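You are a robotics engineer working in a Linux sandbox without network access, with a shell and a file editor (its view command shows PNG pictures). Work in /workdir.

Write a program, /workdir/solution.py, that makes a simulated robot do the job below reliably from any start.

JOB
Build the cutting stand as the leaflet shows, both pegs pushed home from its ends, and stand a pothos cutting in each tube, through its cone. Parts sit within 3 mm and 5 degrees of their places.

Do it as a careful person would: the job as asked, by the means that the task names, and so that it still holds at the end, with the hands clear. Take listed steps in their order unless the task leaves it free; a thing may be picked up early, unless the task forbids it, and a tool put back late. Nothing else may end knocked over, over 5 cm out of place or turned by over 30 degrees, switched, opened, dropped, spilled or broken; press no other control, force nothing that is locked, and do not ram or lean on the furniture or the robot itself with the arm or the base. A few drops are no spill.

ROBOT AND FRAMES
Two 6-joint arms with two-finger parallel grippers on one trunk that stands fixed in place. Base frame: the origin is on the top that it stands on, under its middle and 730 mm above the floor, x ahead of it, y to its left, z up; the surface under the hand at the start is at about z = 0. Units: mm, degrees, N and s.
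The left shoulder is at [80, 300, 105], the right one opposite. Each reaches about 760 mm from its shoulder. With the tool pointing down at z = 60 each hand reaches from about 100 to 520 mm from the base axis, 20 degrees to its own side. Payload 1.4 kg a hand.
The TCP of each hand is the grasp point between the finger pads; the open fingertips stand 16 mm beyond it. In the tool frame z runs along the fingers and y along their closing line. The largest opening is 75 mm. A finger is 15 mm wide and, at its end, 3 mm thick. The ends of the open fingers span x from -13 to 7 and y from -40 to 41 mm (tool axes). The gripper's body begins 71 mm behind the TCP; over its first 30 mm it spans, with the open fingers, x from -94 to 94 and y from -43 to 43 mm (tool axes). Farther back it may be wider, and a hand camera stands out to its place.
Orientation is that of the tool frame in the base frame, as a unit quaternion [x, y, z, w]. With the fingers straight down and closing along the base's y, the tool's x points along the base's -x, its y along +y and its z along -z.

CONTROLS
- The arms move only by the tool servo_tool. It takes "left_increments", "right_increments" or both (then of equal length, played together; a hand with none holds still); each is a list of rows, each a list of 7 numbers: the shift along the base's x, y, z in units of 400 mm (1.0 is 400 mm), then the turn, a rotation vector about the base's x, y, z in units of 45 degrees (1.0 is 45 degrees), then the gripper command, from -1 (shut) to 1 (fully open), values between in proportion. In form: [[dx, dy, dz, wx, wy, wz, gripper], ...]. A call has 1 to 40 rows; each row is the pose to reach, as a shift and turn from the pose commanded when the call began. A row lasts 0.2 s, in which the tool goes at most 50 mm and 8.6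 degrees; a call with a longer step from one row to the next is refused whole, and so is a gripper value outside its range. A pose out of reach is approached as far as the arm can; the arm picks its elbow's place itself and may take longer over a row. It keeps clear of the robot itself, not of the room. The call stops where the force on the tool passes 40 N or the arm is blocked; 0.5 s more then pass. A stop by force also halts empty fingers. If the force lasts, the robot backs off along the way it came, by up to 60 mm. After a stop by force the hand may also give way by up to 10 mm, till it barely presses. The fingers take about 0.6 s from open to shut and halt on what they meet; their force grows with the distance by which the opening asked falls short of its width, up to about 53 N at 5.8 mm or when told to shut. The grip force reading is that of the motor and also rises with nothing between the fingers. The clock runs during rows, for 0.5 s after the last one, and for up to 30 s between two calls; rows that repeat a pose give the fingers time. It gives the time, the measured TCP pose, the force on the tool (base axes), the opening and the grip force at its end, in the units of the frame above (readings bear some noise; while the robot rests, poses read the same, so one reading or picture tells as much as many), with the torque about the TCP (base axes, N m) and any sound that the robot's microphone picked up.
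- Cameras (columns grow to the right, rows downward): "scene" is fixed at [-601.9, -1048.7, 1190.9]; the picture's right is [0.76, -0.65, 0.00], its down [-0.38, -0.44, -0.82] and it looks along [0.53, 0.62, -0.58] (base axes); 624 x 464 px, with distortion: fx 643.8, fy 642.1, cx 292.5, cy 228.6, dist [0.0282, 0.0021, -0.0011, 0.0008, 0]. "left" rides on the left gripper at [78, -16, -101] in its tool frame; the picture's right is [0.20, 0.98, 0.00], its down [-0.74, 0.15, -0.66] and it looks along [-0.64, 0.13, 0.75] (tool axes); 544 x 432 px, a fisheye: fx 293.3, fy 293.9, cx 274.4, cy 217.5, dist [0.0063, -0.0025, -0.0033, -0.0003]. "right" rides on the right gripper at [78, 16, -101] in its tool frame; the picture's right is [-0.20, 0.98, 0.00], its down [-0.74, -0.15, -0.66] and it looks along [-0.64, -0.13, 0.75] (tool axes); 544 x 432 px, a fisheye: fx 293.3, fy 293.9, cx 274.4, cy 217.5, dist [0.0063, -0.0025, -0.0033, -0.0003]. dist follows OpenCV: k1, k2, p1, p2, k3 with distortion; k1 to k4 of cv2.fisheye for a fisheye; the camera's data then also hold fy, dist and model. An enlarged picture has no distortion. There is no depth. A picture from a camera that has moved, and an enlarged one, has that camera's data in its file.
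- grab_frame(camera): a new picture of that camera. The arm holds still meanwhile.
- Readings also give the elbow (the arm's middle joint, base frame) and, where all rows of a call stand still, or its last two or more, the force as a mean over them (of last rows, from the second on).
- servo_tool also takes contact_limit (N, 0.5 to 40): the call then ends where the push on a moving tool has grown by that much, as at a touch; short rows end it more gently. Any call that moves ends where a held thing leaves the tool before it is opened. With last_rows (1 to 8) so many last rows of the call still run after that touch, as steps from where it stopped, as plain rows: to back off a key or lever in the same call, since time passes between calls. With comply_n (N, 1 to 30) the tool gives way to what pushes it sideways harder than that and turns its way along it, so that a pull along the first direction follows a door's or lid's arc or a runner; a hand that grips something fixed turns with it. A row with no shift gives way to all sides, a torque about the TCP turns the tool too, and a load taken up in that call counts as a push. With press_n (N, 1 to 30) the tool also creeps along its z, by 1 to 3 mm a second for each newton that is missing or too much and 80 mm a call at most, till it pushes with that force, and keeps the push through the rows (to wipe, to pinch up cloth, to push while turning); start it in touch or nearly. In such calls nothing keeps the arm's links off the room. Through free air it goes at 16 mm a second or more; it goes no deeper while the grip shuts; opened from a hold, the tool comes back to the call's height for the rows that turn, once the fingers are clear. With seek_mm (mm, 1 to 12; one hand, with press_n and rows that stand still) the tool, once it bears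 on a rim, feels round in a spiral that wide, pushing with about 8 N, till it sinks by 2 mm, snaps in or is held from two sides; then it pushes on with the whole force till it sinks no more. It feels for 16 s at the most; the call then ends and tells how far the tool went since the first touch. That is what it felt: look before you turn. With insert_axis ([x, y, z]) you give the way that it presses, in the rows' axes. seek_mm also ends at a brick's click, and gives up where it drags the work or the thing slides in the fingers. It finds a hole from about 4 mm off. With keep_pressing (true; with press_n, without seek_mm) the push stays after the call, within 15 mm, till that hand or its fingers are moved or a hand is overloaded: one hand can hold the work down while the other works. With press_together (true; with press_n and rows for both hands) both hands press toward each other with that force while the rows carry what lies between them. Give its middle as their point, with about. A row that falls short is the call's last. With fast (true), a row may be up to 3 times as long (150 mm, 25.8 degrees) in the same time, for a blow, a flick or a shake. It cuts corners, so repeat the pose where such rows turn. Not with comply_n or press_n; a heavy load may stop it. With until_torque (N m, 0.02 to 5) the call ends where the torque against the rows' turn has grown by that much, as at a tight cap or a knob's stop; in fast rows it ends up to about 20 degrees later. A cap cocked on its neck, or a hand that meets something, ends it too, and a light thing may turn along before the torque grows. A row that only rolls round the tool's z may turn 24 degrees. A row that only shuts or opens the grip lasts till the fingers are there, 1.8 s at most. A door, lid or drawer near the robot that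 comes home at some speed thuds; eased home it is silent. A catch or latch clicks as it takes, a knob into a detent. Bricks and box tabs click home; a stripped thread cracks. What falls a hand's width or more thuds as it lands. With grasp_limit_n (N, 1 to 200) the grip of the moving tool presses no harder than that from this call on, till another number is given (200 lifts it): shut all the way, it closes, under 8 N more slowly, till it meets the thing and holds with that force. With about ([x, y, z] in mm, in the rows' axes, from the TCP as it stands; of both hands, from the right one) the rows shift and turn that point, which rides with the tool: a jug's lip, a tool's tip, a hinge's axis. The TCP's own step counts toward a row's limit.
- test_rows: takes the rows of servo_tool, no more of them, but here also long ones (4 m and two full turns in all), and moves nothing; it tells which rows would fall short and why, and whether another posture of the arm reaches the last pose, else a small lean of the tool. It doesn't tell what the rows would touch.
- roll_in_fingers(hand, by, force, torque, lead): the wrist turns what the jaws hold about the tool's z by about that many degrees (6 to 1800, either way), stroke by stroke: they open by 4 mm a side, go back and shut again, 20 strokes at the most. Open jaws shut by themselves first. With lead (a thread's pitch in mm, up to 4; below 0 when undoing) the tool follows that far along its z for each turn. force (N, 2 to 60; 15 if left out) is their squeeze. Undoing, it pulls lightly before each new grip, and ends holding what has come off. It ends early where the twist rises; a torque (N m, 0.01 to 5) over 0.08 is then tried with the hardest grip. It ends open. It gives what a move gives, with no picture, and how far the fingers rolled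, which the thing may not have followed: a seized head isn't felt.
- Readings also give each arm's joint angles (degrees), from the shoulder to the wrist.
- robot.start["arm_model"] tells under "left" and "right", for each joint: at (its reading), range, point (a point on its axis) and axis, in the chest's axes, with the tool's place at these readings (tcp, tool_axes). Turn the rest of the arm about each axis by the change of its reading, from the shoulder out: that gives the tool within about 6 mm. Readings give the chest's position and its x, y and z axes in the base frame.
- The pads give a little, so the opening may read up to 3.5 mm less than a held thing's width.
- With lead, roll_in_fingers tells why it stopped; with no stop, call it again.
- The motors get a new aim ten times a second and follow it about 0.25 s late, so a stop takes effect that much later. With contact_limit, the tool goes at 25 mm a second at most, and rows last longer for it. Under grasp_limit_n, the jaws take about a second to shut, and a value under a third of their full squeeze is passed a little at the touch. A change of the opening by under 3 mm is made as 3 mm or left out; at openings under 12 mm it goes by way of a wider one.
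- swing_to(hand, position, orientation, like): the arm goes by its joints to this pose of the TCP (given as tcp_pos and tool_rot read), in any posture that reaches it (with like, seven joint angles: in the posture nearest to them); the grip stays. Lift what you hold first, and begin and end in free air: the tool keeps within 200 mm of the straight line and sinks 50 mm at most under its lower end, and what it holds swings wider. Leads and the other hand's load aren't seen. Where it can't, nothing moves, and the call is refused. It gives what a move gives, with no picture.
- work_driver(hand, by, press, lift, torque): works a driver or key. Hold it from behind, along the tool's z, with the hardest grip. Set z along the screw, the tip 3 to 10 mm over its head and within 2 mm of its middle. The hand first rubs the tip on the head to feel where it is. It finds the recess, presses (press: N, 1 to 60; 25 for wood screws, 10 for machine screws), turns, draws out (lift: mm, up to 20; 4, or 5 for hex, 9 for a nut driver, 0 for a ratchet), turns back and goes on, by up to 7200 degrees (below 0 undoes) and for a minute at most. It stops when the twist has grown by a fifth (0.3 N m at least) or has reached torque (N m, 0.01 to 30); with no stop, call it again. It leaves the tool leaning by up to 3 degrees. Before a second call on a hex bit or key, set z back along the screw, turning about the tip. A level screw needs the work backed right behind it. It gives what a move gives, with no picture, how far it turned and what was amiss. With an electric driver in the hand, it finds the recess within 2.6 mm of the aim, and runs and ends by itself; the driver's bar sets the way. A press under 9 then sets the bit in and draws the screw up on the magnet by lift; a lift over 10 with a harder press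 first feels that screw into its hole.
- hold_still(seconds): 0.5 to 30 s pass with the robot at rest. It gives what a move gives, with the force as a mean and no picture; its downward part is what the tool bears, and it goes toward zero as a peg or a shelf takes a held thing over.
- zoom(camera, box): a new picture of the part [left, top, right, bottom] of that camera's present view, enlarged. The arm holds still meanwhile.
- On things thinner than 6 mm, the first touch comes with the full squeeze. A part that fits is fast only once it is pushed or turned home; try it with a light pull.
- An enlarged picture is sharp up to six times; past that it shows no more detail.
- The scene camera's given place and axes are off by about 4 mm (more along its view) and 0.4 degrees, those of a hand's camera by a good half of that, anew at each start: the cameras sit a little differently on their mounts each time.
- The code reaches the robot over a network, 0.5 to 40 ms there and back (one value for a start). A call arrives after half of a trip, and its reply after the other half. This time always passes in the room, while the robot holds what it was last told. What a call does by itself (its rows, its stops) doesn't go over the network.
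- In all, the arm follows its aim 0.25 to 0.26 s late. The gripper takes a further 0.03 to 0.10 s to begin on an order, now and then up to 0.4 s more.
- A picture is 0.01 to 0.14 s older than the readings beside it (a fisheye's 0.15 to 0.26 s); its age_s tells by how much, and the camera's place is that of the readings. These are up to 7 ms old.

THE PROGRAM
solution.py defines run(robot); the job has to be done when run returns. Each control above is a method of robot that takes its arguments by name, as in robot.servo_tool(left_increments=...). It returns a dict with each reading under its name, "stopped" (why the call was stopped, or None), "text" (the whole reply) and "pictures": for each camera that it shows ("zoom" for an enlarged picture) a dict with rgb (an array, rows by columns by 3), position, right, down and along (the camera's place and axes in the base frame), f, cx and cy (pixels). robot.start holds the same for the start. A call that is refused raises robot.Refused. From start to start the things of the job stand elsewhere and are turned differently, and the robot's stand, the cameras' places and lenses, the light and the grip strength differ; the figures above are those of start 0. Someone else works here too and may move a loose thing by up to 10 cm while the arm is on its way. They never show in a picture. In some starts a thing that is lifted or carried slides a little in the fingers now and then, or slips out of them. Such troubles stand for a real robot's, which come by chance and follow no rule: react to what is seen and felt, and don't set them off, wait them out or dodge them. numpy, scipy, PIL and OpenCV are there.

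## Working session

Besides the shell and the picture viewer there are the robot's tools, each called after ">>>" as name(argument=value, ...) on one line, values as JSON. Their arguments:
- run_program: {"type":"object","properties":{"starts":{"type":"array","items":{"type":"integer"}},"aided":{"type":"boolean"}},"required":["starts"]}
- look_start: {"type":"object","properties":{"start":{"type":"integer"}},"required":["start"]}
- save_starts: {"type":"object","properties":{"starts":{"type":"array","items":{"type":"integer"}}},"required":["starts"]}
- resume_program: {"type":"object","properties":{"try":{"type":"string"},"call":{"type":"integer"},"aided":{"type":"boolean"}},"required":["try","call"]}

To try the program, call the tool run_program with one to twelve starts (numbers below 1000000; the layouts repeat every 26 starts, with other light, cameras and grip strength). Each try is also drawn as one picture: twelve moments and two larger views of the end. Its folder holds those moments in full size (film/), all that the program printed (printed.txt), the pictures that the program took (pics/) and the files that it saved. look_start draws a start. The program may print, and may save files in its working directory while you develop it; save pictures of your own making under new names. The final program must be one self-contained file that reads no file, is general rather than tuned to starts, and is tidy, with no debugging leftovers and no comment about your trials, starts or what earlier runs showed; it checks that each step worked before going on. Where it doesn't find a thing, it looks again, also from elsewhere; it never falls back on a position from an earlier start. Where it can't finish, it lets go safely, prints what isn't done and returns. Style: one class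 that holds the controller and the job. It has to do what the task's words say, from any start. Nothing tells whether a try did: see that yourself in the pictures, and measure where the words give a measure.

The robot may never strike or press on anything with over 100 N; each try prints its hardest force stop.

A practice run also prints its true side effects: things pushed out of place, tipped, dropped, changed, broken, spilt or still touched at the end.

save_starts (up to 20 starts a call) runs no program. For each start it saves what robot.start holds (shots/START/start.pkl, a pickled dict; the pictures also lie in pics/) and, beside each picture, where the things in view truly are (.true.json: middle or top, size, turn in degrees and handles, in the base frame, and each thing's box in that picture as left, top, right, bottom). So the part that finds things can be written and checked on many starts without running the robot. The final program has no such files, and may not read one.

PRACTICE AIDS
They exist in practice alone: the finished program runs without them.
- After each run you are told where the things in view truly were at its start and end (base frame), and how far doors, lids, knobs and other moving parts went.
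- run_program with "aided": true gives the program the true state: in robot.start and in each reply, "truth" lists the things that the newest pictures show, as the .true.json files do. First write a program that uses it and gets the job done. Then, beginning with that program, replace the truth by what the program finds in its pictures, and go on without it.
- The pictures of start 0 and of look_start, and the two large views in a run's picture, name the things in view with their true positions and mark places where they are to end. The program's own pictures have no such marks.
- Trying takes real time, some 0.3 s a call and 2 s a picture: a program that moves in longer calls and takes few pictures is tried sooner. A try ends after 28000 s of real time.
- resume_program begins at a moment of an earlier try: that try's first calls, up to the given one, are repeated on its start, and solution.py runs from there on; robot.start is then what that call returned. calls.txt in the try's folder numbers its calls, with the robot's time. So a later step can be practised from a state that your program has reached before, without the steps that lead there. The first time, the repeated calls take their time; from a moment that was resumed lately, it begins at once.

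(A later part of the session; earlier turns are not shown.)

```bash
cd /workdir && sed -n 1,420p core.py
```

```text
"""Builds the cutting stand of the leaflet and stands a pothos cutting in each tube.

Lengths are in mm, angles in degrees, poses are 4 x 4 matrices in the base frame.
"""
from types import SimpleNamespace as Record

import cv2
import numpy as np
from scipy.spatial.transform import Rotation

# ---------------------------------------------------------------- poses


def shift(x=0.0, y=0.0, z=0.0):
    x, y, z = np.broadcast_arrays(x, y, z)
    T = np.tile(np.eye(4), x.shape + (1, 1))
    T[..., 0, 3], T[..., 1, 3], T[..., 2, 3] = x, y, z
    return T


def turn(axis, angle):
    a = np.radians(angle)
    i, j = {'x': (1, 2), 'y': (2, 0), 'z': (0, 1)}[axis]
    T = np.tile(np.eye(4), np.shape(a) + (1, 1))
    T[..., i, i] = T[..., j, j] = np.cos(a)
    T[..., j, i] = np.sin(a)
    T[..., i, j] = -np.sin(a)
    return T


def flat(x, y, yaw=0.0):
    return shift(x, y) @ turn('z', yaw)


def yaw_of(T):
    return np.degrees(np.arctan2(T[..., 1, 0], T[..., 0, 0]))


def inverse(T):
    out = T.copy()
    out[..., :3, :3] = np.swapaxes(T[..., :3, :3], -1, -2)
    out[..., :3, 3:] = -out[..., :3, :3] @ T[..., :3, 3:]
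    return out


def apply(T, points):
    points = np.asarray(points, float)
    if points.ndim == 1:
        return T[..., :3, :3] @ points + T[..., :3, 3]
    return points @ np.swapaxes(T[..., :3, :3], -1, -2) + T[..., None, :3, 3]


def twist(d):
    """The pose for a shift and a rotation vector."""
    d = np.asarray(d, float)
    T = shift(d[..., 0], d[..., 1], d[..., 2])
    T[..., :3, :3] = Rotation.from_rotvec(np.radians(d[..., 3:])).as_matrix()
    return T


def untwist(T):
    return np.concatenate([T[..., :3, 3], np.degrees(Rotation.from_matrix(T[..., :3, :3]).as_rotvec())], -1)


def axes(x, y, z, origin=(0, 0, 0)):
    u, _, v = np.linalg.svd(np.array([x, y, z], float).T)
    T = shift(*origin)
    T[:3, :3] = u @ v
    return T


def norm(v):
    return np.linalg.norm(v, axis=-1)


def unit(v):
    return v / np.maximum(norm(v), 1e-9)[..., None]


def grid(*ranges):
    return np.stack(np.meshgrid(*ranges, indexing='ij'), -1).reshape(-1, len(ranges))


def span(limit, step):
    return np.arange(-int(limit / step), int(limit / step) + 1) * float(step)


# ---------------------------------------------------------------- solids


def box(centre, size, rounding=0.0):
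    """A box whose upright edges may be rounded, as far as a cylinder."""
    return Record(T=shift(*centre), half=np.array(size, float) / 2, rounding=rounding)


def drum(z0, z1, radius):
    return box((0, 0, (z0 + z1) / 2), (2 * radius, 2 * radius, z1 - z0), radius)


def rod(a, b, radius):
    a, b = np.array(a, float), np.array(b, float)
    z = unit(b - a)
    x = unit(np.cross(z, np.eye(3)[np.argmin(abs(z))]))
    return moved([drum(0, norm(b - a), radius)], axes(x, np.cross(z, x), z, a))[0]


def moved(solids, T, grow=0.0):
    return [Record(T=T @ s.T, half=s.half + grow, rounding=max(s.rounding + grow, 0) if s.rounding else 0) for s in solids]


def corners(solids):
    return np.vstack([apply(s.T, grid((-1, 1), (-1, 1), (-1, 1)) * s.half) for s in solids])


def distance(solid, points):
    p = abs((points - solid.T[:3, 3]) @ solid.T[:3, :3]) - solid.half
    x, y, z = p[:, 0] + solid.rounding, p[:, 1] + solid.rounding, p[:, 2]
    side = np.hypot(np.maximum(x, 0), np.maximum(y, 0)) + np.minimum(np.maximum(x, y), 0) - solid.rounding
    return np.hypot(np.maximum(side, 0), np.maximum(z, 0)) + np.minimum(np.maximum(side, z), 0)


def balls(solids, step, margin=0.0):
    """Spheres (x, y, z, radius) that fill solids."""
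    out = []
    for s in solids:
        r = min(s.half.min(), step)
        p = grid(*[np.linspace(r - h, h - r, int(np.ceil(2 * (h - r) / (1.5 * step) - 1e-6)) + 1) for h in s.half])
        if s.rounding > r:
            core = np.clip(p[:, :2], s.rounding - s.half[:2], s.half[:2] - s.rounding)
            p[:, :2] = core + unit(p[:, :2] - core) * np.minimum(norm(p[:, :2] - core), s.rounding - r)[:, None]
        out.append(np.c_[apply(s.T, p), np.full(len(p), r + margin)])
    return np.vstack(out)


def free_share(eye, points, solids):
    """The share of the way from the eye to each point that lies before the first solid."""
    out = np.ones(len(points))
    for s in solids:
        e = (eye - s.T[:3, 3]) @ s.T[:3, :3]
        d = (points - eye) @ s.T[:3, :3] + 1e-9
        a, b = (-s.half - e) / d, (s.half - e) / d
        near, far = np.minimum(a, b).max(1), np.maximum(a, b).min(1)
        if s.rounding >= s.half[:2].max():
            dd, de = (d[:, :2] ** 2).sum(1), d[:, :2] @ e[:2]
            root = np.sqrt(np.maximum(de ** 2 - dd * (e[:2] @ e[:2] - s.rounding ** 2), 0))
            near, far = np.maximum(near, (-de - root) / dd), np.minimum(far, (root - de) / dd)
        out = np.where((near < far) & (far > 0), np.minimum(out, near), out)
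    return out


def hidden(eye, points, solids):
    return free_share(eye, points, solids) < 1


# ---------------------------------------------------------------- the arms

SIDE = {'left': 1, 'right': -1}
OTHER = {'left': 'right', 'right': 'left'}
LOW = np.array([-148, -88, 2, -88, -88, -118.0])
HIGH = np.array([148, 118, 175, 88, 88, 118.0])
FULL_OPENING = 75.0
FINGER = np.array([(16, -8), (8, -15), (-6, -29), (-20, -44), (-32, -59), (-48, -95), (-60, -95)], float)
LINKS = [
    [drum(-105, 0, 42), box((15, 0, 0), (80, 76, 76))],
    [drum(55, 230, 36), box((-15, 0, 255), (125, 96, 130))],
    [box((-52, 0, 125), (70, 56, 190)), box((-60, 0, 245), (66, 72, 66))],
    [box((-66, 0, 74), (72, 66, 70)), box((0, 0, 30), (64, 64, 30))],
]
POLE = [drum(0, 45, 54), rod((0, 0, 40), (-8, 0, 110), 36), rod((0, 0, 90), (-130, 0, 800), 26)]

WALL = [box((200, 0, 400), (400, 3000, 800))]

# What calibration finds for an arm: joint zeros, the camera on its mount, the foot, sag per N m, play.
ZEROS, MOUNT, FOOT, SAG, PLAY = slice(0, 6), slice(6, 12), slice(12, 18), slice(18, 22), 22
ERROR_MEAN = np.r_[np.zeros(18), 0.065, 0.1, 0.45, 1.25, 0.14]
ERROR_SPREAD = np.r_[1, 1, 1, 1.5, 1.5, 4, 2.5, 2.5, 2.5, 0.25, 0.25, 0.25, 0.7, 0.7, 0.7, 0.6, 0.6, 1e-3, 0.03, 0.08, 0.15, 0.4, 0.03]

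# The joints stick within about this many degrees of their aim; a fading shake of the aim centres them on it.
FRICTION = np.array([0.5, 0.75, 0.85, 0.75, 0.6, 0.5])
SHAKE = FRICTION * (1, -1, 1, -1, 1, 1)
FADING, GENTLE = np.r_[np.linspace(3, 0.8, 16), 0], np.r_[np.full(10, 1.5), 1.2, 0.8, 0]
# Degrees that each joint gives way per N m.
GIVE = np.array([0.72, 0.78, 0.82, 6.2, 7.0, 5.7])


def frames(foot, a):
    """The frames of the turret, upper arm, forearm, wrist and tool for joint angles a."""
    turret = foot @ shift(z=105) @ turn('z', a[..., 0])
    upper = turret @ shift(x=20) @ turn('y', a[..., 1])
    fore = upper @ shift(z=264) @ turn('y', a[..., 2])
    wrist = fore @ shift(-60, 0, 245) @ turn('y', a[..., 3])
    tool = wrist @ shift(z=74) @ turn('x', a[..., 4]) @ turn('z', a[..., 5]) @ shift(44, 0, 166.3)
    return turret, upper, fore, wrist, tool


def joints_for(foot, T):
    """The joint angles for tool poses; not a number beyond reach."""
    T = inverse(foot) @ T
    w = apply(T, (-44, 0, -166.3))
    yaw = np.degrees(np.arctan2(w[..., 1], w[..., 0]))
    M = turn('z', -yaw) @ T
    pitch = np.arctan2(M[..., 0, 2], M[..., 2, 2]) % (2 * np.pi)
    out, up = norm(w[..., :2]) - 20 - 74 * np.sin(pitch), w[..., 2] - 105 - 74 * np.cos(pitch)
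    fore = np.hypot(245, 60)
    cosine = (out ** 2 + up ** 2 - 264 ** 2 - fore ** 2) / (2 * 264 * fore)
    bend = np.arccos(np.where(abs(cosine) <= 1, cosine, np.nan))
    shoulder = np.arctan2(out, up) - np.arctan2(fore * np.sin(bend), 264 + fore * np.cos(bend))
    elbow = bend + np.arctan2(60, 245)
    return np.degrees(np.stack([np.radians(yaw), shoulder, elbow, pitch - shoulder - elbow,
                                -np.arcsin(np.clip(M[..., 1, 2], -1, 1)), np.arctan2(M[..., 1, 0], M[..., 1, 1])], -1))


def gravity_torques(a, payload=0.0):
    """N m on the shoulder, the elbow and the two wrist joints."""
    _, upper, fore, wrist, tool = frames(np.eye(4), a)
    masses = [(1.24, apply(upper, (0, 0, 132))), (0.85, apply(fore, (-30, 0, 122))), (0.46, apply(wrist, (-50, 0, 64))),
              (0.55, apply(tool, (-40, 0, -90))), (payload, tool[..., :3, 3])]
    hinges = [(f[..., :3, 3], f[..., :3, 1]) for f in (upper, fore, wrist)] + [(apply(wrist, (0, 0, 74)), wrist[..., :3, 0])]
    return np.stack([sum(0.00981 * m * ((c - p)[..., 0] * axis[..., 1] - (c - p)[..., 1] * axis[..., 0]) for m, c in masses[j:])
                     for j, (p, axis) in enumerate(hinges)], -1)


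def joint_errors(errors, a, payload=0.0):
    """How far the links stand from what the motors read, without the play."""
    out = np.zeros(np.shape(a)) + errors[ZEROS]
    out[..., 1:5] += errors[SAG] * gravity_torques(a, payload)
    return out


def finger_thickness(z):
    return 3 + 0.35 * (16 - z)


def hand_solids(hand, opening, camera=True):
    out = [box((-43, 0, -73), (104, 88, 26)), moved([drum(-197, -85, 30)], shift(x=-44))[0], box((-85, 0, -98), (22, 34, 26))]
    for side in (-1, 1):
        out.append(box((-43, side * (opening / 2 + 14), -60), (104, 30, 24)))
        for (z0, _), (z1, back) in zip(FINGER[:-2], FINGER[1:-1]):
            t = finger_thickness(z1)
            out.append(box(((back + 7) / 2, side * (opening + t) / 2, (z0 + z1) / 2), (7 - back, t, z0 - z1)))
    if camera:
        out += [box((83, -17 * SIDE[hand], -107), (30, 30, 30)), rod((-20, 0, -120), (80, -16 * SIDE[hand], -108), 7)]
    return out


def hand_balls(hand, opening):
    solids = hand_solids(hand, opening)
    out = [balls(solids[:3] + solids[-2:], 16, 4), balls([solids[3], solids[9]], 13, 2)]
    for z in (16, 10, 3, -5, -14, -24, -35, -47):
        back = np.interp(-z, -FINGER[:, 0], FINGER[:, 1])
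        x = np.linspace(back, 7, int((7 - back) / 14) + 2)
        y = opening / 2 + finger_thickness(z)
        out.append(grid(x, (-y, -opening / 2, opening / 2, y), (z,), (0,)))
    return np.vstack(out)


def nearer_hand(points):
    return 'left' if points[:, 1].mean() > 0 else 'right'


def parked(hand):
    return np.array([25 * SIDE[hand], -25, 78, 72, 0, 0.0])


LINK_BALLS = [balls(link, 36, 9) for link in LINKS]

# ---------------------------------------------------------------- shapes
# A shape has sharp edges (points with tangents), round walls (a pose, and z0, r0, z1, r1 along its axis) and solids.


def line(a, b, trim=0.8):
    a, b = np.array(a, float), np.array(b, float)
    s = np.arange(trim, norm(b - a) - trim + 1e-6, 0.7)
    return np.c_[a + s[:, None] * unit(b - a), np.tile(unit(b - a), (len(s), 1))]


def loop(points, trim=0.8):
    return np.vstack([line(a, b, trim) for a, b in zip(points, points[1:] + points[:1])])


def rectangle(x, y, z, length, width, trim=0.8):
    return loop([(x + i * length / 2, y + j * width / 2, z) for i, j in ((-1, -1), (1, -1), (1, 1), (-1, 1))], trim)


def circle(x, y, z, radius):
    t = np.linspace(0, 2 * np.pi, int(9 * radius), endpoint=False)
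    return np.c_[x + radius * np.cos(t), y + radius * np.sin(t), z + 0 * t, -np.sin(t), np.cos(t), 0 * t]


def cuboid(solid, trim=1.5):
    """The twelve edges of a box."""
    out = []
    for k, along in enumerate(np.eye(3)):
        for p in grid(*[(0,) if j == k else (-1, 1) for j in range(3)]):
            out.append(line(apply(solid.T, (p - along) * solid.half), apply(solid.T, (p + along) * solid.half), trim))
    return np.vstack(out)


def shape(edges, solids, walls=(), level=None, tint=None, yaws=(0,), clear=False):
    """Level, tint and yaws tell how to find it from above: the height of its outline and its contrast to the table."""
    return Record(edges=np.vstack(edges), solids=solids, walls=[(np.eye(4), wall) for wall in walls],
                  level=level, tint=tint, yaws=yaws, opaque=[] if clear else solids)


def moved_edges(edges, T):
    return np.c_[apply(T, edges[:, :3]), edges[:, 3:] @ T[:3, :3].T]


def joined(members):
    """One shape of several, each with its pose."""
    out = shape([moved_edges(form.edges, T) for form, T in members], [s for form, T in members for s in moved(form.solids, T)], yaws=CROSSWISE)
    out.walls = [(T @ W, wall) for form, T in members for W, wall in form.walls]
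    out.opaque = [s for form, T in members for s in moved(form.opaque, T)]
    return out


def upright_shape():
    body, top, foot = box((0, 0, 46), (13.7, 53.5, 61.7)), box((0, 0, 94.5), (13.7, 29.3, 36.6)), box((0, 0, 8), (13.7, 29.3, 15.6))
    edges = np.vstack([cuboid(body), cuboid(top), cuboid(foot)])
    seam = (abs(abs(edges[:, 2] - 46) - 31) < 1.5) & (abs(edges[:, 1]) < 17) & (abs(edges[:, 5]) < 0.5)
    holes = [loop([(x, -5.6, 92.3), (x, 5.6, 92.3), (x, 5.6, 103.4), (x, -5.6, 103.4)]) for x in (-6.85, 6.85)]
    return shape([edges[~seam]] + holes, [body, top, foot], level=113, tint=WALNUT, yaws=np.arange(0, 180, 10))


def cone_shape():
    edges = [circle(0, 0, z, radius) for z, radius in ((0.2, 9.7), (12, 15.6), (21, 22), (29.5, 22), (30, 19))]
    solids = [drum(21.1, 29.5, 21.7), drum(16.5, 21.1, 18.7), drum(12.1, 16.5, 15.6), drum(4, 12.1, 11), drum(0, 4, 9.6)]
    return shape(edges, solids, [(0, 9.7, 5, 11.4), (5, 11.4, 12, 11.4), (12, 15.6, 21, 22), (21, 22, 28.5, 22)], level=30, tint=WHITE)


def block_shape(size, tint, yaws, trim=4):
    solid = box((0, 0, size[2] / 2), size)
    return shape([cuboid(solid, trim)], [solid], level=size[2], tint=tint, yaws=yaws)


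MORTISES = (-172, 172)
HOLES = (-108, -36, 36, 108)
SLOT_Y = -35
WALNUT, PINE, WHITE, GREEN = (0, 0.5, 0), (0.25, 0.6, 0), (0.6, 0, 0), (0, 0, 0.4)
CROSSWISE = np.arange(-150, -29, 3)
PEG = [box((-13.7, 0, 8.5), (18.4, 15.45, 16.3)), box((9.1, 0, 5.1), (27.2, 9.85, 8.4))]
LEAFLET = moved([box((0, 0, 150), (420, 2, 300))], shift(z=5) @ turn('x', -30))
STEM = 160
LEAF = shift(0, 17, 182) @ turn('x', -40)
CUTTING_OUTLINE = np.vstack([(0, 0, 0), (0, 0, STEM), apply(LEAF, [
    (0, 0, 0), (16, 0, 4), (23, 0, 18), (18, 0, 36), (0, 0, 62), (-18, 0, 36), (-23, 0, 18), (-16, 0, 4), (0, 0, 0)])])

SHAPES = {
    'board': shape([rectangle(0, 0, 24, 399.9, 96, 5), rectangle(0, SLOT_Y, 24, 70.8, 5.7)]
                   + [rectangle(x, 0, 24, 14.55, 30.55) for x in MORTISES] + [circle(x, 0, 24, 15.6) for x in HOLES],
                   [box((0, 0, 12), (400, 96, 24))], level=24, tint=WALNUT, yaws=np.arange(-130, -49, 1.5)),
    'rail': shape([rectangle(0, 0, z, 399.9, 53.85, 5) for z in (15, 0.1)]
                  + [rectangle(x, 0, 15, 14.95, 30.95) for x in MORTISES] + [circle(x, 0, 15, 15.9) for x in HOLES],
                  [box((0, 0, 7.5), (400, 54, 15))], level=15, tint=WALNUT, yaws=np.arange(-180, 0, 1.5)),
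    'upright': upright_shape(),
    'peg': shape([cuboid(s, 2) for s in PEG], PEG, level=9.3, tint=PINE, yaws=np.arange(0, 360, 10)),
    'plate': block_shape((69.6, 4.5, 32), PINE, CROSSWISE, 1.5),
    'tube': shape([circle(0, 0, z, radius) for z, radius in ((105, 15.05), (105, 12.7), (101.8, 15.05), (5, 12), (0.8, 13.6))],
                  [drum(0, 105, 15)], [(5, 15, 100, 15)], level=105, clear=True),
    'cone': cone_shape(),
    'cutting': shape([circle(0, 0, 0, 2.7)], [drum(0, STEM, 2.7), rod((0, 0, STEM), LEAF[:3, 3], 2.5)]
                     + moved([box((0, 0, 22), (44, 8, 40)), box((0, 0, 50), (20, 8, 20))], LEAF), [(0, 2.7, STEM, 2.7)]),
    'rack': block_shape((210, 64, 24), PINE, CROSSWISE),
    'block': block_shape((232, 52, 46), PINE, CROSSWISE),
    'carton': block_shape((122, 58, 186), GREEN, np.arange(-125, -54, 3)),
    'leaflet': shape([cuboid(LEAFLET[0])], LEAFLET + [box((0, 76, 1), (420, 152, 2)), box((0, 110, 65), (420, 76, 130))],
                     level=5, tint=WHITE, yaws=np.arange(-114, -65, 1.5)),
}

# ---------------------------------------------------------------- the job


def part(anchors, yaws, leans, depths, width, opening, symmetry=1, lift=25, force=200, closed=0, roll=0):
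    """The ways to grip a part, as tool poses in its frame. An anchor (x, z, cost) is the point between the pads.

    Lift is how far the part is raised when taken, closed the opening that is asked for to hold it.
    """
    rows = grid(np.arange(len(anchors)), yaws, leans, depths)
    x, z, cost = np.array(anchors, float)[rows[:, 0].astype(int)].T
    grips = shift(x, 0, z) @ turn('y', roll) @ turn('z', rows[:, 1]) @ turn('y', 180 - rows[:, 2]) @ shift(z=-rows[:, 3])
    return Record(grips=grips, cost=cost + rows[:, 3] / 8, width=width, opening=opening, force=force, closed=closed,
                  symmetry=turn('z', np.arange(0, 360, 360 / symmetry)), lift=lift)


PARTS = {
    'upright': part([(0, 66, 0), (0, 84, 0.4), (0, 100, 1)], (90,), np.arange(-80, 81, 10), (0,), 14, 36, 2, lift=35),
    'rail': part([(0, 8, 0), (-35, 8, 1), (35, 8, 1), (-70, 8, 3), (70, 8, 3)], (0,), np.arange(-60, 61, 6), (6, 9, 12), 54, 75, 2),
    'peg': part([(-14, 9, 0)], (0, 180), np.arange(-70, 71, 7), (7, 9.5, 12), 16, 32),
    'plate': part([(0, 25, 0)], (90,), np.arange(30, 81, 5), (4, 7, 10), 70, 75, lift=28),
    'tube': part([(0, 98, 0)], (0,), np.arange(-70, 81, 10), (1, 5), 30, 52, 24, force=25),
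    'cone': part([(0, 26, 0)], (0,), np.arange(-70, 81, 10), (0, 6), 44, 64, 24, force=25),
    'cutting': part([(0, 142, 0), (0, 128, 0.6), (0, 112, 2), (0, 85, 3), (0, 55, 4)], np.arange(0, 360, 15),
                    np.r_[-120:-59:15, 45:136:15], (4, 8, 11), 5.4, 22, lift=30, closed=4.5),
}
# Grips that serve only to get a part out of a tight spot.
SPARE_GRIPS = {
    'peg': [part([(-14, 9, 0)], (0, 180), np.arange(-70, 71, 7), (9.5, 12), 16, 24),
            part([(6, 6, 0), (14, 6, 0.5)], (0, 180), np.arange(-70, 71, 7), (10, 12.5), 10, 20),
            part([(0, 6, 0)], (90, 270), np.arange(-70, 71, 7), (10, 12.5), 46, 58)],
    'tube': [part([(0, 98, 0), (0, 70, 0)], (0,), np.arange(-90, 91, 10), (1, 9), 30, 42, 24, force=25)],
    'cone': [part([(0, 26, 0)], (0,), np.arange(-80, 81, 10), (3, 10), 44, 54, 24, force=25)],
    'cutting': [part([(0, z, abs(z - 130) / 30) for z in range(20, 160, 15)], np.arange(0, 360, 15), (-120, -90, -60, 60, 90, 120),
                     (8, 12), 5.4, 15, lift=30, closed=4.5)],
}
# One finger behind a peg's head and the other behind its tenon squeeze the peg home.
SQUEEZE = part([(-14, 9.5, 0), (-14, 11, 0.5), (-14, 12.5, 1)], (90, 270), np.arange(-42, 43, 6), (16,), 32, 70, roll=-6)


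def entry(depth, last, push, foot=((0, 0, 0),), tilt=(0, 0), offset=(0, 0), frame=np.eye(4)):
    """How a part goes into its seat: how deep, how far short of it the hand aims at last, and which points go first.

    A tight fit is begun tilted and offset, so that one corner dips in, and then slid against the sides of the seat.
    The z of the frame is the way out.
    """
    return Record(depth=depth, last=last, push=push, foot=np.array(foot, float), tilt=np.array(tilt, float), offset=offset, frame=frame)


ENTRIES = {
    'upright': entry(15, 0, 2.5, tilt=(3, 3.5), offset=(2.5, 3.5)),
    'rail': entry(36, 0, 4.5, [(x, 0, 0) for x in MORTISES], tilt=(0, -3.5), offset=(2.5, 3.5)),
```

```bash
cd /workdir && sed -n 420,830p core.py
```

```text
    'rail': entry(36, 0, 4.5, [(x, 0, 0) for x in MORTISES], tilt=(0, -3.5), offset=(2.5, 3.5)),
    'peg': entry(27, 16, 1.2, [(22, 0, 4)], tilt=(5, 0), offset=(2, 0), frame=axes((0, 1, 0), (0, 0, -1), (-1, 0, 0), (22, 0, 4))),
    'plate': entry(12, 0, 2.5, tilt=(7, 2.5), offset=(1.5, 3.5), frame=turn('z', 90)),
    'tube': entry(83, 0, 1.2),
    'cone': entry(14, 0, 1),
    'cutting': entry(122, 2, 0.2),
}
HOVER = 48
WEIGHTS = {'rail': 0.18, 'upright': 0.04, 'plate': 0.09, 'tube': 0.05}
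ANY_YAW = turn('z', np.arange(0, 360, 15))


def resting(kind, T):
    """How a part is set down on the table. A cutting keeps its roll and lies as low as it can."""
    if kind != 'cutting':
        return np.eye(4)
    roll = np.degrees(np.arctan2(T[2, 1], -T[2, 0]))
    poses = turn('y', np.arange(45, 135)) @ turn('z', -roll) @ shift(z=-STEM / 2)
    heights = apply(poses, CUTTING_OUTLINE)[..., 2]
    i = (-heights.min(1)).argmin()
    return shift(z=4 - heights[i].min()) @ poses[i]


# The leaflet's steps, with the seats in the frame of the base board.
STEPS = [
    ('upright', [shift(x, 0, 9) for x in MORTISES]),
    ('rail', [shift(z=86)]),
    ('peg', [turn('z', yaw) @ shift(-174.5, 0, 101) for yaw in (0, 180)]),
    ('plate', [shift(0, SLOT_Y, 14)]),
    ('tube', [shift(x, 0, 18) for x in HOLES]),
    ('cone', [shift(x, 0, 111) for x in HOLES]),
    ('cutting', [shift(x, 0, 23) for x in HOLES]),
]

# What stands on the table: how many, and the least score and share of edges that tell one.
INVENTORY = {'board': (1, 0.3, 0.55), 'leaflet': (1, 0.25, 0.5), 'block': (1, 0.45, 0.35), 'carton': (1, 0.2, 0.45), 'rail': (1, 0.35, 0.6),
             'rack': (1, 0.28, 0.4), 'cone': (4, 0.55, 0.4), 'peg': (2, 0.45, 0.4), 'tube': (4, 0.35, 0.5), 'cutting': (4, 0.7, 0)}
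IN_RACK = [('upright', shift(-75, 0, 7)), ('upright', shift(-15, 0, 7)), ('plate', shift(60, 0, 12))]

# ---------------------------------------------------------------- pictures

WIDE = (110, 10, 440, 290)
STANDING, LOOSE, SLIDING = (5, 5, 1, 0.5, 0.5, 5), (5, 5, 1.2, 2, 2, 5), (2, 0.6, 2, 0.7, 2.5, 0.7)


def camera_pose(picture):
    return axes(picture['right'], picture['down'], picture['along'], picture['position'])


def lens_pixels(lens, X):
    """Where points of a camera's frame fall in its plain picture."""
    k = lens['dist']
    if lens['model'] == 'fisheye':
        angle = np.arctan2(norm(X[..., :2]), X[..., 2])
        xy = unit(X[..., :2]) * (angle * (1 + k[0] * angle ** 2 + k[1] * angle ** 4))[..., None]
    else:
        xy = X[..., :2] / np.maximum(X[..., 2:], 1)
        xy = xy * (1 + k[0] * (xy ** 2).sum(-1, keepdims=True))
    return xy * lens['f'] + (lens['cx'], lens['cy'])


def make_view(picture, C, blockers):
    image = cv2.GaussianBlur(picture['rgb'].astype(np.uint16) * 64, (0, 0), 0.8)
    return Record(image=image, f=picture['f'], C=C, centre=np.array([picture['cx'], picture['cy']]),
                  size=np.array(image.shape[1::-1]), blockers=blockers)


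def tones(view):
    """How light, how warm and how green each pixel is."""
    r, g, b = cv2.split(cv2.log(view.image.astype(np.float32) / 64 + 10))
    return cv2.merge([(r + g + b) / 3, r - b, g - np.maximum(r, b)])


def pixels(view, X):
    return X[..., :2] / np.maximum(X[..., 2:], 1e-2) * view.f + view.centre


def sample(image, uv):
    u = uv.reshape(len(uv), -1, 2).astype(np.float32)
    out = cv2.remap(image, u, None, cv2.INTER_LINEAR, borderMode=cv2.BORDER_REPLICATE)
    return out.reshape(uv.shape[:-1] + image.shape[2:])


def shows(view, points, blockers):
    uv = pixels(view, apply(inverse(view.C), points))
    return (uv > 0).all(1) & (uv < view.size).all(1) & ~hidden(view.C[:3, 3], points, view.blockers + blockers)


def outline(form, eye):
    """A shape's edges with the sides of its round walls, for an eye in the shape's frame."""
    out = [form.edges]
    for W, (z0, r0, z1, r1) in form.walls:
        x, y, z = apply(inverse(W), eye)
        cosine = (r0 + (r1 - r0) * (z - z0) / (z1 - z0)) / max(np.hypot(x, y), 1e-6)
        if abs(cosine) < 0.95:
            for a in np.arctan2(y, x) + np.arccos(cosine) * np.array([-1, 1]):
                out.append(moved_edges(line((r0 * np.cos(a), r0 * np.sin(a), z0), (r1 * np.cos(a), r1 * np.sin(a), z1)), W))
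    return np.vstack(out)


def visible_edges(view, form, T, blockers=(), gap=5):
    """Points on the visible edges, their pixels and normals, and how a move of the shape shifts them."""
    M = inverse(view.C) @ T
    edges = outline(form, inverse(M)[:3, 3])
    X = apply(M, edges[:, :3])
    uv = pixels(view, X)
    tangent = pixels(view, X + 0.1 * edges[:, 3:] @ M[:3, :3].T) - uv
    inside = (X[:, 2] > 15) & (uv > 4).all(1) & (uv < view.size - 5).all(1)
    count = np.floor(np.cumsum(7 * norm(tangent) * inside) / gap)
    i = np.flatnonzero(inside & (np.diff(count, prepend=-1) > 0))
    i = i[~hidden(view.C[:3, 3], apply(T, edges[i, :3]), moved(form.opaque, T, -0.2) + list(blockers) + view.blockers)]
    points, X, normal = edges[i, :3], X[i], unit(tangent[i])[:, ::-1] * (1, -1)
    slope = view.f / X[:, 2:] * np.c_[normal, -(normal * X[:, :2]).sum(1) / X[:, 2]] @ M[:3, :3]
    return points, uv[i], normal, np.c_[slope, np.radians(np.cross(points, slope))]


def nearest_edges(view, uv, normal, reach):
    """How far along each normal the picture has an edge, and how clear it is."""
    steps = np.arange(-reach - 2, reach + 3)
    along = normal[:, ::-1] * (1, -1)
    colour = sample(view.image, uv[:, None, None] + steps[:, None, None] * normal[:, None, None]
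                    + np.array([-2, 0, 2])[:, None] * along[:, None, None]).mean(2) / 64
    slope = (colour[:, 2:] - colour[:, :-2]) / 2
    strength = np.sqrt(slope.mean(2) ** 2 + 2 * (slope[..., 0] - slope[..., 2]) ** 2) / (colour.mean((1, 2))[:, None] + 12)
    a, b, c = strength[:, :-2], strength[:, 1:-1], strength[:, 2:]
    steps = steps[2:-2]
    merit = np.where((b >= a) & (b > c) & (b > 0.012), np.minimum(b, 0.06) ** 0.5 * np.exp(-(steps / (0.8 * reach)) ** 2), 0)
    best = np.arange(len(uv)), merit.argmax(1)
    a, b, c = a[best], b[best], c[best]
    return steps[best[1]] + 0.5 * (a - c) / np.minimum(a - 2 * b + c, -1e-9), np.where(merit[best] > 0, np.minimum(b / 0.03, 1), 0)


def fit(views, form, T, expected, spread, blockers=(), reaches=(9, 6, 4, 3, 2, 2)):
    """Moves a shape from T until its edges lie on those of the pictures; spread holds it near the expected pose."""
    result = Record(T=T, share=0.0, count=0, information=np.zeros((6, 6)))
    for reach in reaches:
        rows = []
        for view in views:
            _, uv, normal, J = visible_edges(view, form, T, blockers)
            if len(uv):
                rows.append(np.c_[J, np.transpose(nearest_edges(view, uv, normal, reach))])
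        if not rows:
            return result
        rows = np.vstack(rows)
        J, offset, clear = rows[:, :6], rows[:, 6], rows[:, 7]
        strayed, step = untwist(inverse(expected) @ T), np.zeros(6)
        prior = np.diag(max(1, len(rows) / len(views) / 12) / np.array(spread, float) ** 2)
        for scale in (0.6, 0.36, 0.24, 0.18):
            weight = clear / (1 + ((offset - J @ step) / max(scale * reach, 0.4)) ** 2) ** 2
            information = J.T @ (J * weight[:, None])
            step = np.linalg.solve(information + prior, J.T @ (weight * offset) - prior @ strayed)
        T = T @ twist(step)
    good = (abs(offset - J @ step) < 1) & (clear > 0)
    return Record(T=T, share=good.mean(), count=int(good.sum()), information=information)


def edge_maps(view, tolerance):
    """For each of eight directions, how well an edge of that direction shows near each pixel."""
    light, warmth, _ = cv2.split(cv2.GaussianBlur(tones(view), (0, 0), 0.7))
    channels = [light, 2 * warmth]
    slopes = [(cv2.Sobel(c, -1, 1, 0) / 8, cv2.Sobel(c, -1, 0, 1) / 8) for c in channels]
    size = 2 * int(tolerance / 2) + 1
    maps = []
    for a in np.arange(8) * np.pi / 8:
        c, s = float(np.cos(a)), float(np.sin(a))
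        m = cv2.magnitude(*[x * c + y * s for x, y in slopes]) - 1.5 * cv2.magnitude(*[y * c - x * s for x, y in slopes])
        m = cv2.GaussianBlur(cv2.dilate(np.clip((m - 0.005) / 0.03, 0, 1), np.ones((size, size))), (0, 0), tolerance / 2)
        maps.append(m - 0.7 * cv2.blur(m, (8 * size + 1, 8 * size + 1)))
    return np.array(maps)


def match(view, form, T, poses, tolerance, blockers=()):
    """How well the edges of a shape, as seen at T, suit the picture at each of the poses."""
    points, _, normal, _ = visible_edges(view, form, T, blockers)
    if not len(points):
        return np.zeros(len(poses))
    pick = slice(None, None, len(points) // 120 + 1)
    direction = np.round(np.arctan2(normal[pick, 1], normal[pick, 0]) / np.pi * 8).astype(int) % 8
    uv = np.round(pixels(view, apply(inverse(view.C) @ poses, points[pick]))).astype(int)
    inside = (uv >= 0).all(2) & (uv < view.size).all(2)
    uv = np.clip(uv, 0, view.size - 1)
    return (edge_maps(view, tolerance)[direction, uv[..., 1], uv[..., 0]] * inside).mean(1)


def best_fit(views, form, expected, poses, scores, spread, blockers=()):
    """Fits a shape from the expected pose and from the best few others, one of which has to suit clearly better to be taken."""
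    best, scores = fit(views, form, expected, expected, spread, blockers), scores.copy()
    marks, bar = corners(form.solids)[::3], best.share + 0.06
    scores[norm(apply(poses, marks) - apply(best.T, marks)).max(1) < 2] = -9
    for _ in range(3):
        if best.share > 0.85:
            break
        T = poses[scores.argmax()]
        found = fit(views, form, T, T @ twist(untwist(inverse(T) @ expected).clip(np.negative(spread), spread)), spread, blockers)
        if found.share > bar:
            best, bar = found, found.share
        scores[norm(apply(poses, marks) - apply(T, marks)).max(1) < 4] = -9
    return best


def locate(views, form, T, doubt, spread, blockers=()):
    """Finds a shape that may be shifted and turned on its level by about doubt mm."""
    reach, step = norm(corners(form.solids)[:, :2]).max(), max(doubt / 7, 0.5)
    turns = span(min(np.degrees(doubt / reach), 12), np.degrees(1.5 * step / reach)) if len(form.yaws) > 1 else (0,)
    poses = T @ flat(*grid(span(doubt, step), span(doubt, step), turns).T)
    scores = sum((match(v, form, T, poses, max(3, step * v.f / norm(v.C[:3, 3] - T[:3, 3])), blockers) for v in views), np.zeros(len(poses)))
    return best_fit(views, form, T, poses, scores, spread, blockers)


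def locate_held(view, form, tool, grip, doubt, blockers):
    """Finds a shape that may have slid and turned between the fingers by about doubt mm; gives its pose in the tool frame."""
    held, step = joined([(form, grip)]), doubt / 7
    x, z, angle = grid(span(doubt, step), span(doubt, step), span(doubt, step * 1.4)).T
    poses = tool @ shift(x, 0, z) @ turn('y', angle)
    found = best_fit([view], held, tool, poses, match(view, held, tool, poses, max(3, step * view.f / 150), blockers), SLIDING, blockers)
    found.T = inverse(tool) @ found.T @ grip
    return found


# ---------------------------------------------------------------- maps
# A map shows a level plane from above, put together from many views; rows run along x, columns along y.

TABLE = (np.array([0, -960]), np.array([800, 880]))
CELL = 2.0


def onto_plane(view, image, z, region):
    scale = image.shape[1] / view.size[0]
    centre = (view.centre + 0.5) * scale - 0.5
    M = inverse(view.C) @ shift(*region[0], z)
    H = np.array([[view.f * scale, 0, centre[0]], [0, view.f * scale, centre[1]], [0, 0, 1]]) @ (M[:3, [1, 0, 3]] * (CELL, CELL, 1))
    size = ((region[1] - region[0]) / CELL).astype(int)
    return cv2.warpPerspective(image, H, (size[1], size[0]), flags=cv2.INTER_LINEAR | cv2.WARP_INVERSE_MAP)


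def coarse_rays(view):
    """The lines of sight through every eighth pixel, and the shape of their picture."""
    rows, columns = view.size[::-1] // 8
    uv = (grid(np.arange(rows), np.arange(columns))[:, ::-1] + 0.5) * view.size[0] / columns
    return unit(np.c_[(uv - view.centre) / view.f, np.ones(len(uv))] @ view.C[:3, :3].T), (rows, columns)


def trust(view, z, blockers):
    """A small picture of how well each part of a view shows the plane."""
    eye, (rays, size) = view.C[:3, 3], coarse_rays(view)
    steep = np.maximum(-rays[:, 2], 1e-3)
    length = (eye[2] - z) / steep
    weight = steep / (1 + (length / view.f / 1.2) ** 3) * (steep > 0.2) * ~hidden(eye, eye + rays * length[:, None], view.blockers + blockers)
    return cv2.erode(weight.reshape(size).astype(np.float32), np.ones((3, 3)), borderType=cv2.BORDER_CONSTANT, borderValue=0)


def overhead(views, z, region, blockers):
    """The mean tones on a plane, its edges as vectors of twice their angle, and how well it was seen."""
    total, weights = 0, 1e-4
    for view in views:
        weight = onto_plane(view, trust(view, z, blockers), z, region)
        tone = onto_plane(view, tones(view), z, region)
        gx, gy = (cv2.Sobel(tone[..., :2], -1, *order) / 8 for order in ((0, 1), (1, 0)))
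        xx, yy, xy = (product[..., 0] + product[..., 1] for product in (gx * gx, gy * gy, gx * gy))
        power = xx + yy + 0.025 ** 2
        total = total + weight[..., None] * cv2.merge([*cv2.split(tone), (xx - yy) / power, 2 * xy / power])
        weights = weights + weight
    total /= weights[..., None]
    total[weights < 2e-3, :3] = np.median(total[weights >= 2e-3, :3], 0) if (weights >= 2e-3).any() else 0
    return total


def spot(views, form, region, count, blockers, base=0.0):
    """The likeliest poses of a shape that stands at the height base, each with its score."""
    chart = overhead(views, base + form.level, region, blockers)
    reach = norm(corners(form.solids)[:, :2]).max()
    step = CELL * (2 if reach > 60 else 1)
    chart = cv2.resize(chart, None, fx=CELL / step, fy=CELL / step, interpolation=cv2.INTER_AREA)
    offsets = span(reach + 14, step)
    cells = grid(offsets, offsets, (form.level - 1,))
    rim = form.edges[(abs(form.edges[:, 2] - form.level) < 1.5) & (abs(form.edges[:, 5]) < 0.1)]
    scores, yaws = np.zeros(chart.shape[:2], np.float32), np.zeros(chart.shape[:2])
    for yaw in form.yaws:
        index = np.round((apply(turn('z', yaw), rim[:, :3])[:, :2] - offsets[0]) / step).astype(int)
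        kernel = np.zeros((len(offsets),) * 2, complex)
        np.add.at(kernel, tuple(index.T), -np.exp(2j * np.radians(yaw)) * (rim[:, 3] + 1j * rim[:, 4]) ** 2 / len(rim))
        score = cv2.filter2D(chart[..., 3], -1, kernel.real) + cv2.filter2D(chart[..., 4], -1, kernel.imag)
        if form.tint:
            depth = np.min([distance(s, cells) for s in moved(form.solids, turn('z', yaw))], 0).reshape(kernel.shape)
            inner, outer = depth < 0, (depth > 3) & (depth < 14)
            contrast = cv2.filter2D(chart[..., :3] @ np.float32(form.tint), -1, inner / inner.sum() - outer / outer.sum())
            score = (score + 0.1) * np.clip(contrast / np.dot(form.tint, form.tint), 0, 1.2)
        yaws[score > scores] = yaw
        scores = np.maximum(scores, score)
    places = grid(*[np.arange(n) for n in scores.shape]) * step + region[0] + (step - CELL) / 2
    scores, found = scores.ravel(), []
    for _ in range(count):
        i = scores.argmax()
        found.append((flat(*places[i], yaws.flat[i]) @ shift(z=base), scores[i]))
        scores[norm(places - places[i]) < min(1.5 * reach, 50)] = 0
    return found


# ---------------------------------------------------------------- cuttings

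# Marks on a cutting that look green, with their weights; those below zero lie just beside it.
CUTTING_MARKS = np.vstack([
    grid((0,), (0,), np.linspace(2, STEM, 16), (1,)), [(0, 8, 171, 1), (0, 0, -5, -1), (0, 0, -10, -0.5), (0, -3, 174, -0.5)],
    np.c_[apply(LEAF, grid((-14, 0, 14), (0,), (8, 17, 26, 35))), np.full(12, 0.5)],
    np.c_[apply(LEAF, [(0, 0, 52)]), 1]])


def green_maps(views, blockers, printed):
    """For each view, how green its pixels are and how far they see. Printed things have green of their own."""
    out = []
    for view in views:
        eye, (rays, size) = view.C[:3, 3], coarse_rays(view)
        depth = 1000 * free_share(eye, eye + 1000 * rays, view.blockers + blockers)
        depth[hidden(eye, eye + 1000 * rays, printed) | (eye[2] + 1000 * rays[:, 2] > 0)] = 0
        depth = cv2.resize(cv2.erode(depth.reshape(size).astype(np.float32), np.ones((3, 3))), tuple(view.size), interpolation=cv2.INTER_NEAREST)
        out.append(cv2.merge([np.clip(10 * tones(view)[..., 2] - 0.4, 0, 1) * (depth > 0), depth]))
    return out


def softened(chart, blur, grow=3):
    return cv2.merge([cv2.GaussianBlur(cv2.dilate(chart[..., 0], np.ones((grow, grow))), (0, 0), blur), chart[..., 1]])


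def greenness(views, maps, poses):
    """How well a cutting at each of the poses suits the views."""
    points, green, weight = apply(poses, CUTTING_MARKS[:, :3]), 0.1, 0.3
    for view, chart in zip(views, maps):
        X = apply(inverse(view.C), points)
        found = cv2.remap(chart, pixels(view, X).astype(np.float32), None, cv2.INTER_LINEAR)
        seen = found[..., 1] > norm(X)
        green, weight = green + found[..., 0] * seen, weight + seen
    return green / weight @ CUTTING_MARKS[:, 3] / CUTTING_MARKS[:, 3].clip(0).sum()


def fit_cutting(views, maps, T, pivot, spread, rng, lying=False):
    """Shifts a cutting and turns it about a pivot, by about the spread, to where it suits the views best."""
    doubt = max(spread[:3])
    mean, scatter, cutting = np.zeros(6), np.diag(np.array(spread, float)) ** 2, inverse(pivot) @ T
    for blur in (doubt, doubt / 2, 1.0):
        soft = [softened(m, blur * v.f / norm(v.C[:3, 3] - T[:3, 3]), 1) for v, m in zip(views, maps)]
        for _ in range(7):
            steps = rng.multivariate_normal(mean, scatter, 300)
            poses = pivot @ twist(steps) @ cutting
            lowest = apply(poses, CUTTING_OUTLINE)[..., 2].min(1)
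            scores = greenness(views, soft, poses) - 0.002 * norm(steps / spread) ** 2 * (not lying)
            best = steps[np.argsort(scores + lying * (0.01 * lowest.clip(max=0) - 0.001 * lowest.clip(0, 25)))[-30:]]
            mean, scatter = best.mean(0), 0.4 * scatter + 0.8 * np.cov(best.T)
    T = pivot @ twist(mean) @ cutting
    return T, greenness(views, [softened(m, 0.3) for m in maps], T[None])[0]


def fit_lying_cutting(views, maps, T, doubt, rng):
    return fit_cutting(views, maps, T, T @ shift(z=STEM / 2), doubt * np.array([1, 1, 1, 0.6, 0.6, 3]), rng, True)


def stem_guesses(view, chart):
    """Poses for a cutting along each thin green line of a view."""
    size = int(11 * view.f / (1.3 * view.C[2, 3])) | 1
    mask = (chart[..., 0] > 0.5).astype(np.uint8)
    leaves = cv2.dilate(cv2.morphologyEx(mask, cv2.MORPH_OPEN, np.ones((size, size))), np.ones((size, size)))
    lines = cv2.HoughLinesP(mask & ~leaves, 1, np.pi / 360, 4 * size, minLineLength=5 * size, maxLineGap=2 * size)
    kept, heights = [], grid((3, 12, 25, 45, 60, 80, 100), (3, 12, 24, 40, 55))
    for ends in sorted([] if lines is None else lines.reshape(-1, 2, 2), key=lambda e: -norm(e[1] - e[0])):
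        if all(abs(np.linalg.det([unit(k[1] - k[0]), ends.mean(0) - k[0]])) > size for k in kept):
            kept.append(ends)
    out = []
    for ends in kept + [k[::-1] for k in kept]:
        rays = np.c_[(ends - view.centre) / view.f, (1, 1)] @ view.C[:3, :3].T
        points = view.C[:3, 3] + rays * ((heights - view.C[2, 3]) / rays[:, 2])[..., None]
        way = unit(points[:, 1] - points[:, 0])
        along = turn('z', np.degrees(np.arctan2(way[:, 1], way[:, 0]))) @ turn('y', np.degrees(np.arccos(way[:, 2])))
        out.append(((shift(*points[:, 0].T) @ along)[:, None] @ turn('z', np.arange(0, 360, 30))).reshape(-1, 4, 4))
    return out


def spot_cuttings(views, maps, region, count, rng):
    """The likeliest poses of lying cuttings, each with its score."""
    soft = [softened(m, 2) for m in maps]
    guesses = [poses[greenness(views, soft, poses).argmax()] for v, m in zip(views, maps) for poses in stem_guesses(v, m)]
    guesses = np.array([T for T in guesses if ((T[:2, 3] > region[0] - 80) & (T[:2, 3] < region[1] + 80)).all()])
    found = []
    for _ in range(count if len(guesses) else 0):
        order = np.argsort(-greenness(views, soft, guesses))[:3]
        found.append(max((fit_lying_cutting(views, maps, guesses[i], 4, rng) for i in order), key=lambda result: result[1]))
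        for view, *charts in zip(views, maps, soft):
            erase_cutting(view, charts, found[-1][0])
    return found


def erase_cutting(view, charts, T):
    """Takes the green of a cutting that is accounted for out of a view's maps."""
    X = apply(inverse(view.C) @ T, CUTTING_OUTLINE)
    if (X[:, 2] > 30).all():
        uv, mask = pixels(view, X).astype(np.int32), np.zeros(view.size[::-1], np.uint8)
        cv2.fillPoly(mask, [uv[2:]], 1)
        cv2.polylines(mask, [uv], False, 1, int(11 * view.f / X[:, 2].mean()) + 1)
        for chart in charts:
            chart[..., 0] *= 1 - mask


#CLASS
class Builder:
    def __init__(self, robot):
        self.robot = robot
        self.reply = robot.start
        self.rng = np.random.default_rng(0)
        self.lenses = robot.start['pictures']
        self.arms = {}
        for hand, side in SIDE.items():
            arm = self.arms[hand] = Record(
                nominal=shift(60, 300 * side), errors=ERROR_MEAN.copy(), spring=np.zeros(6), play=0.0,
```

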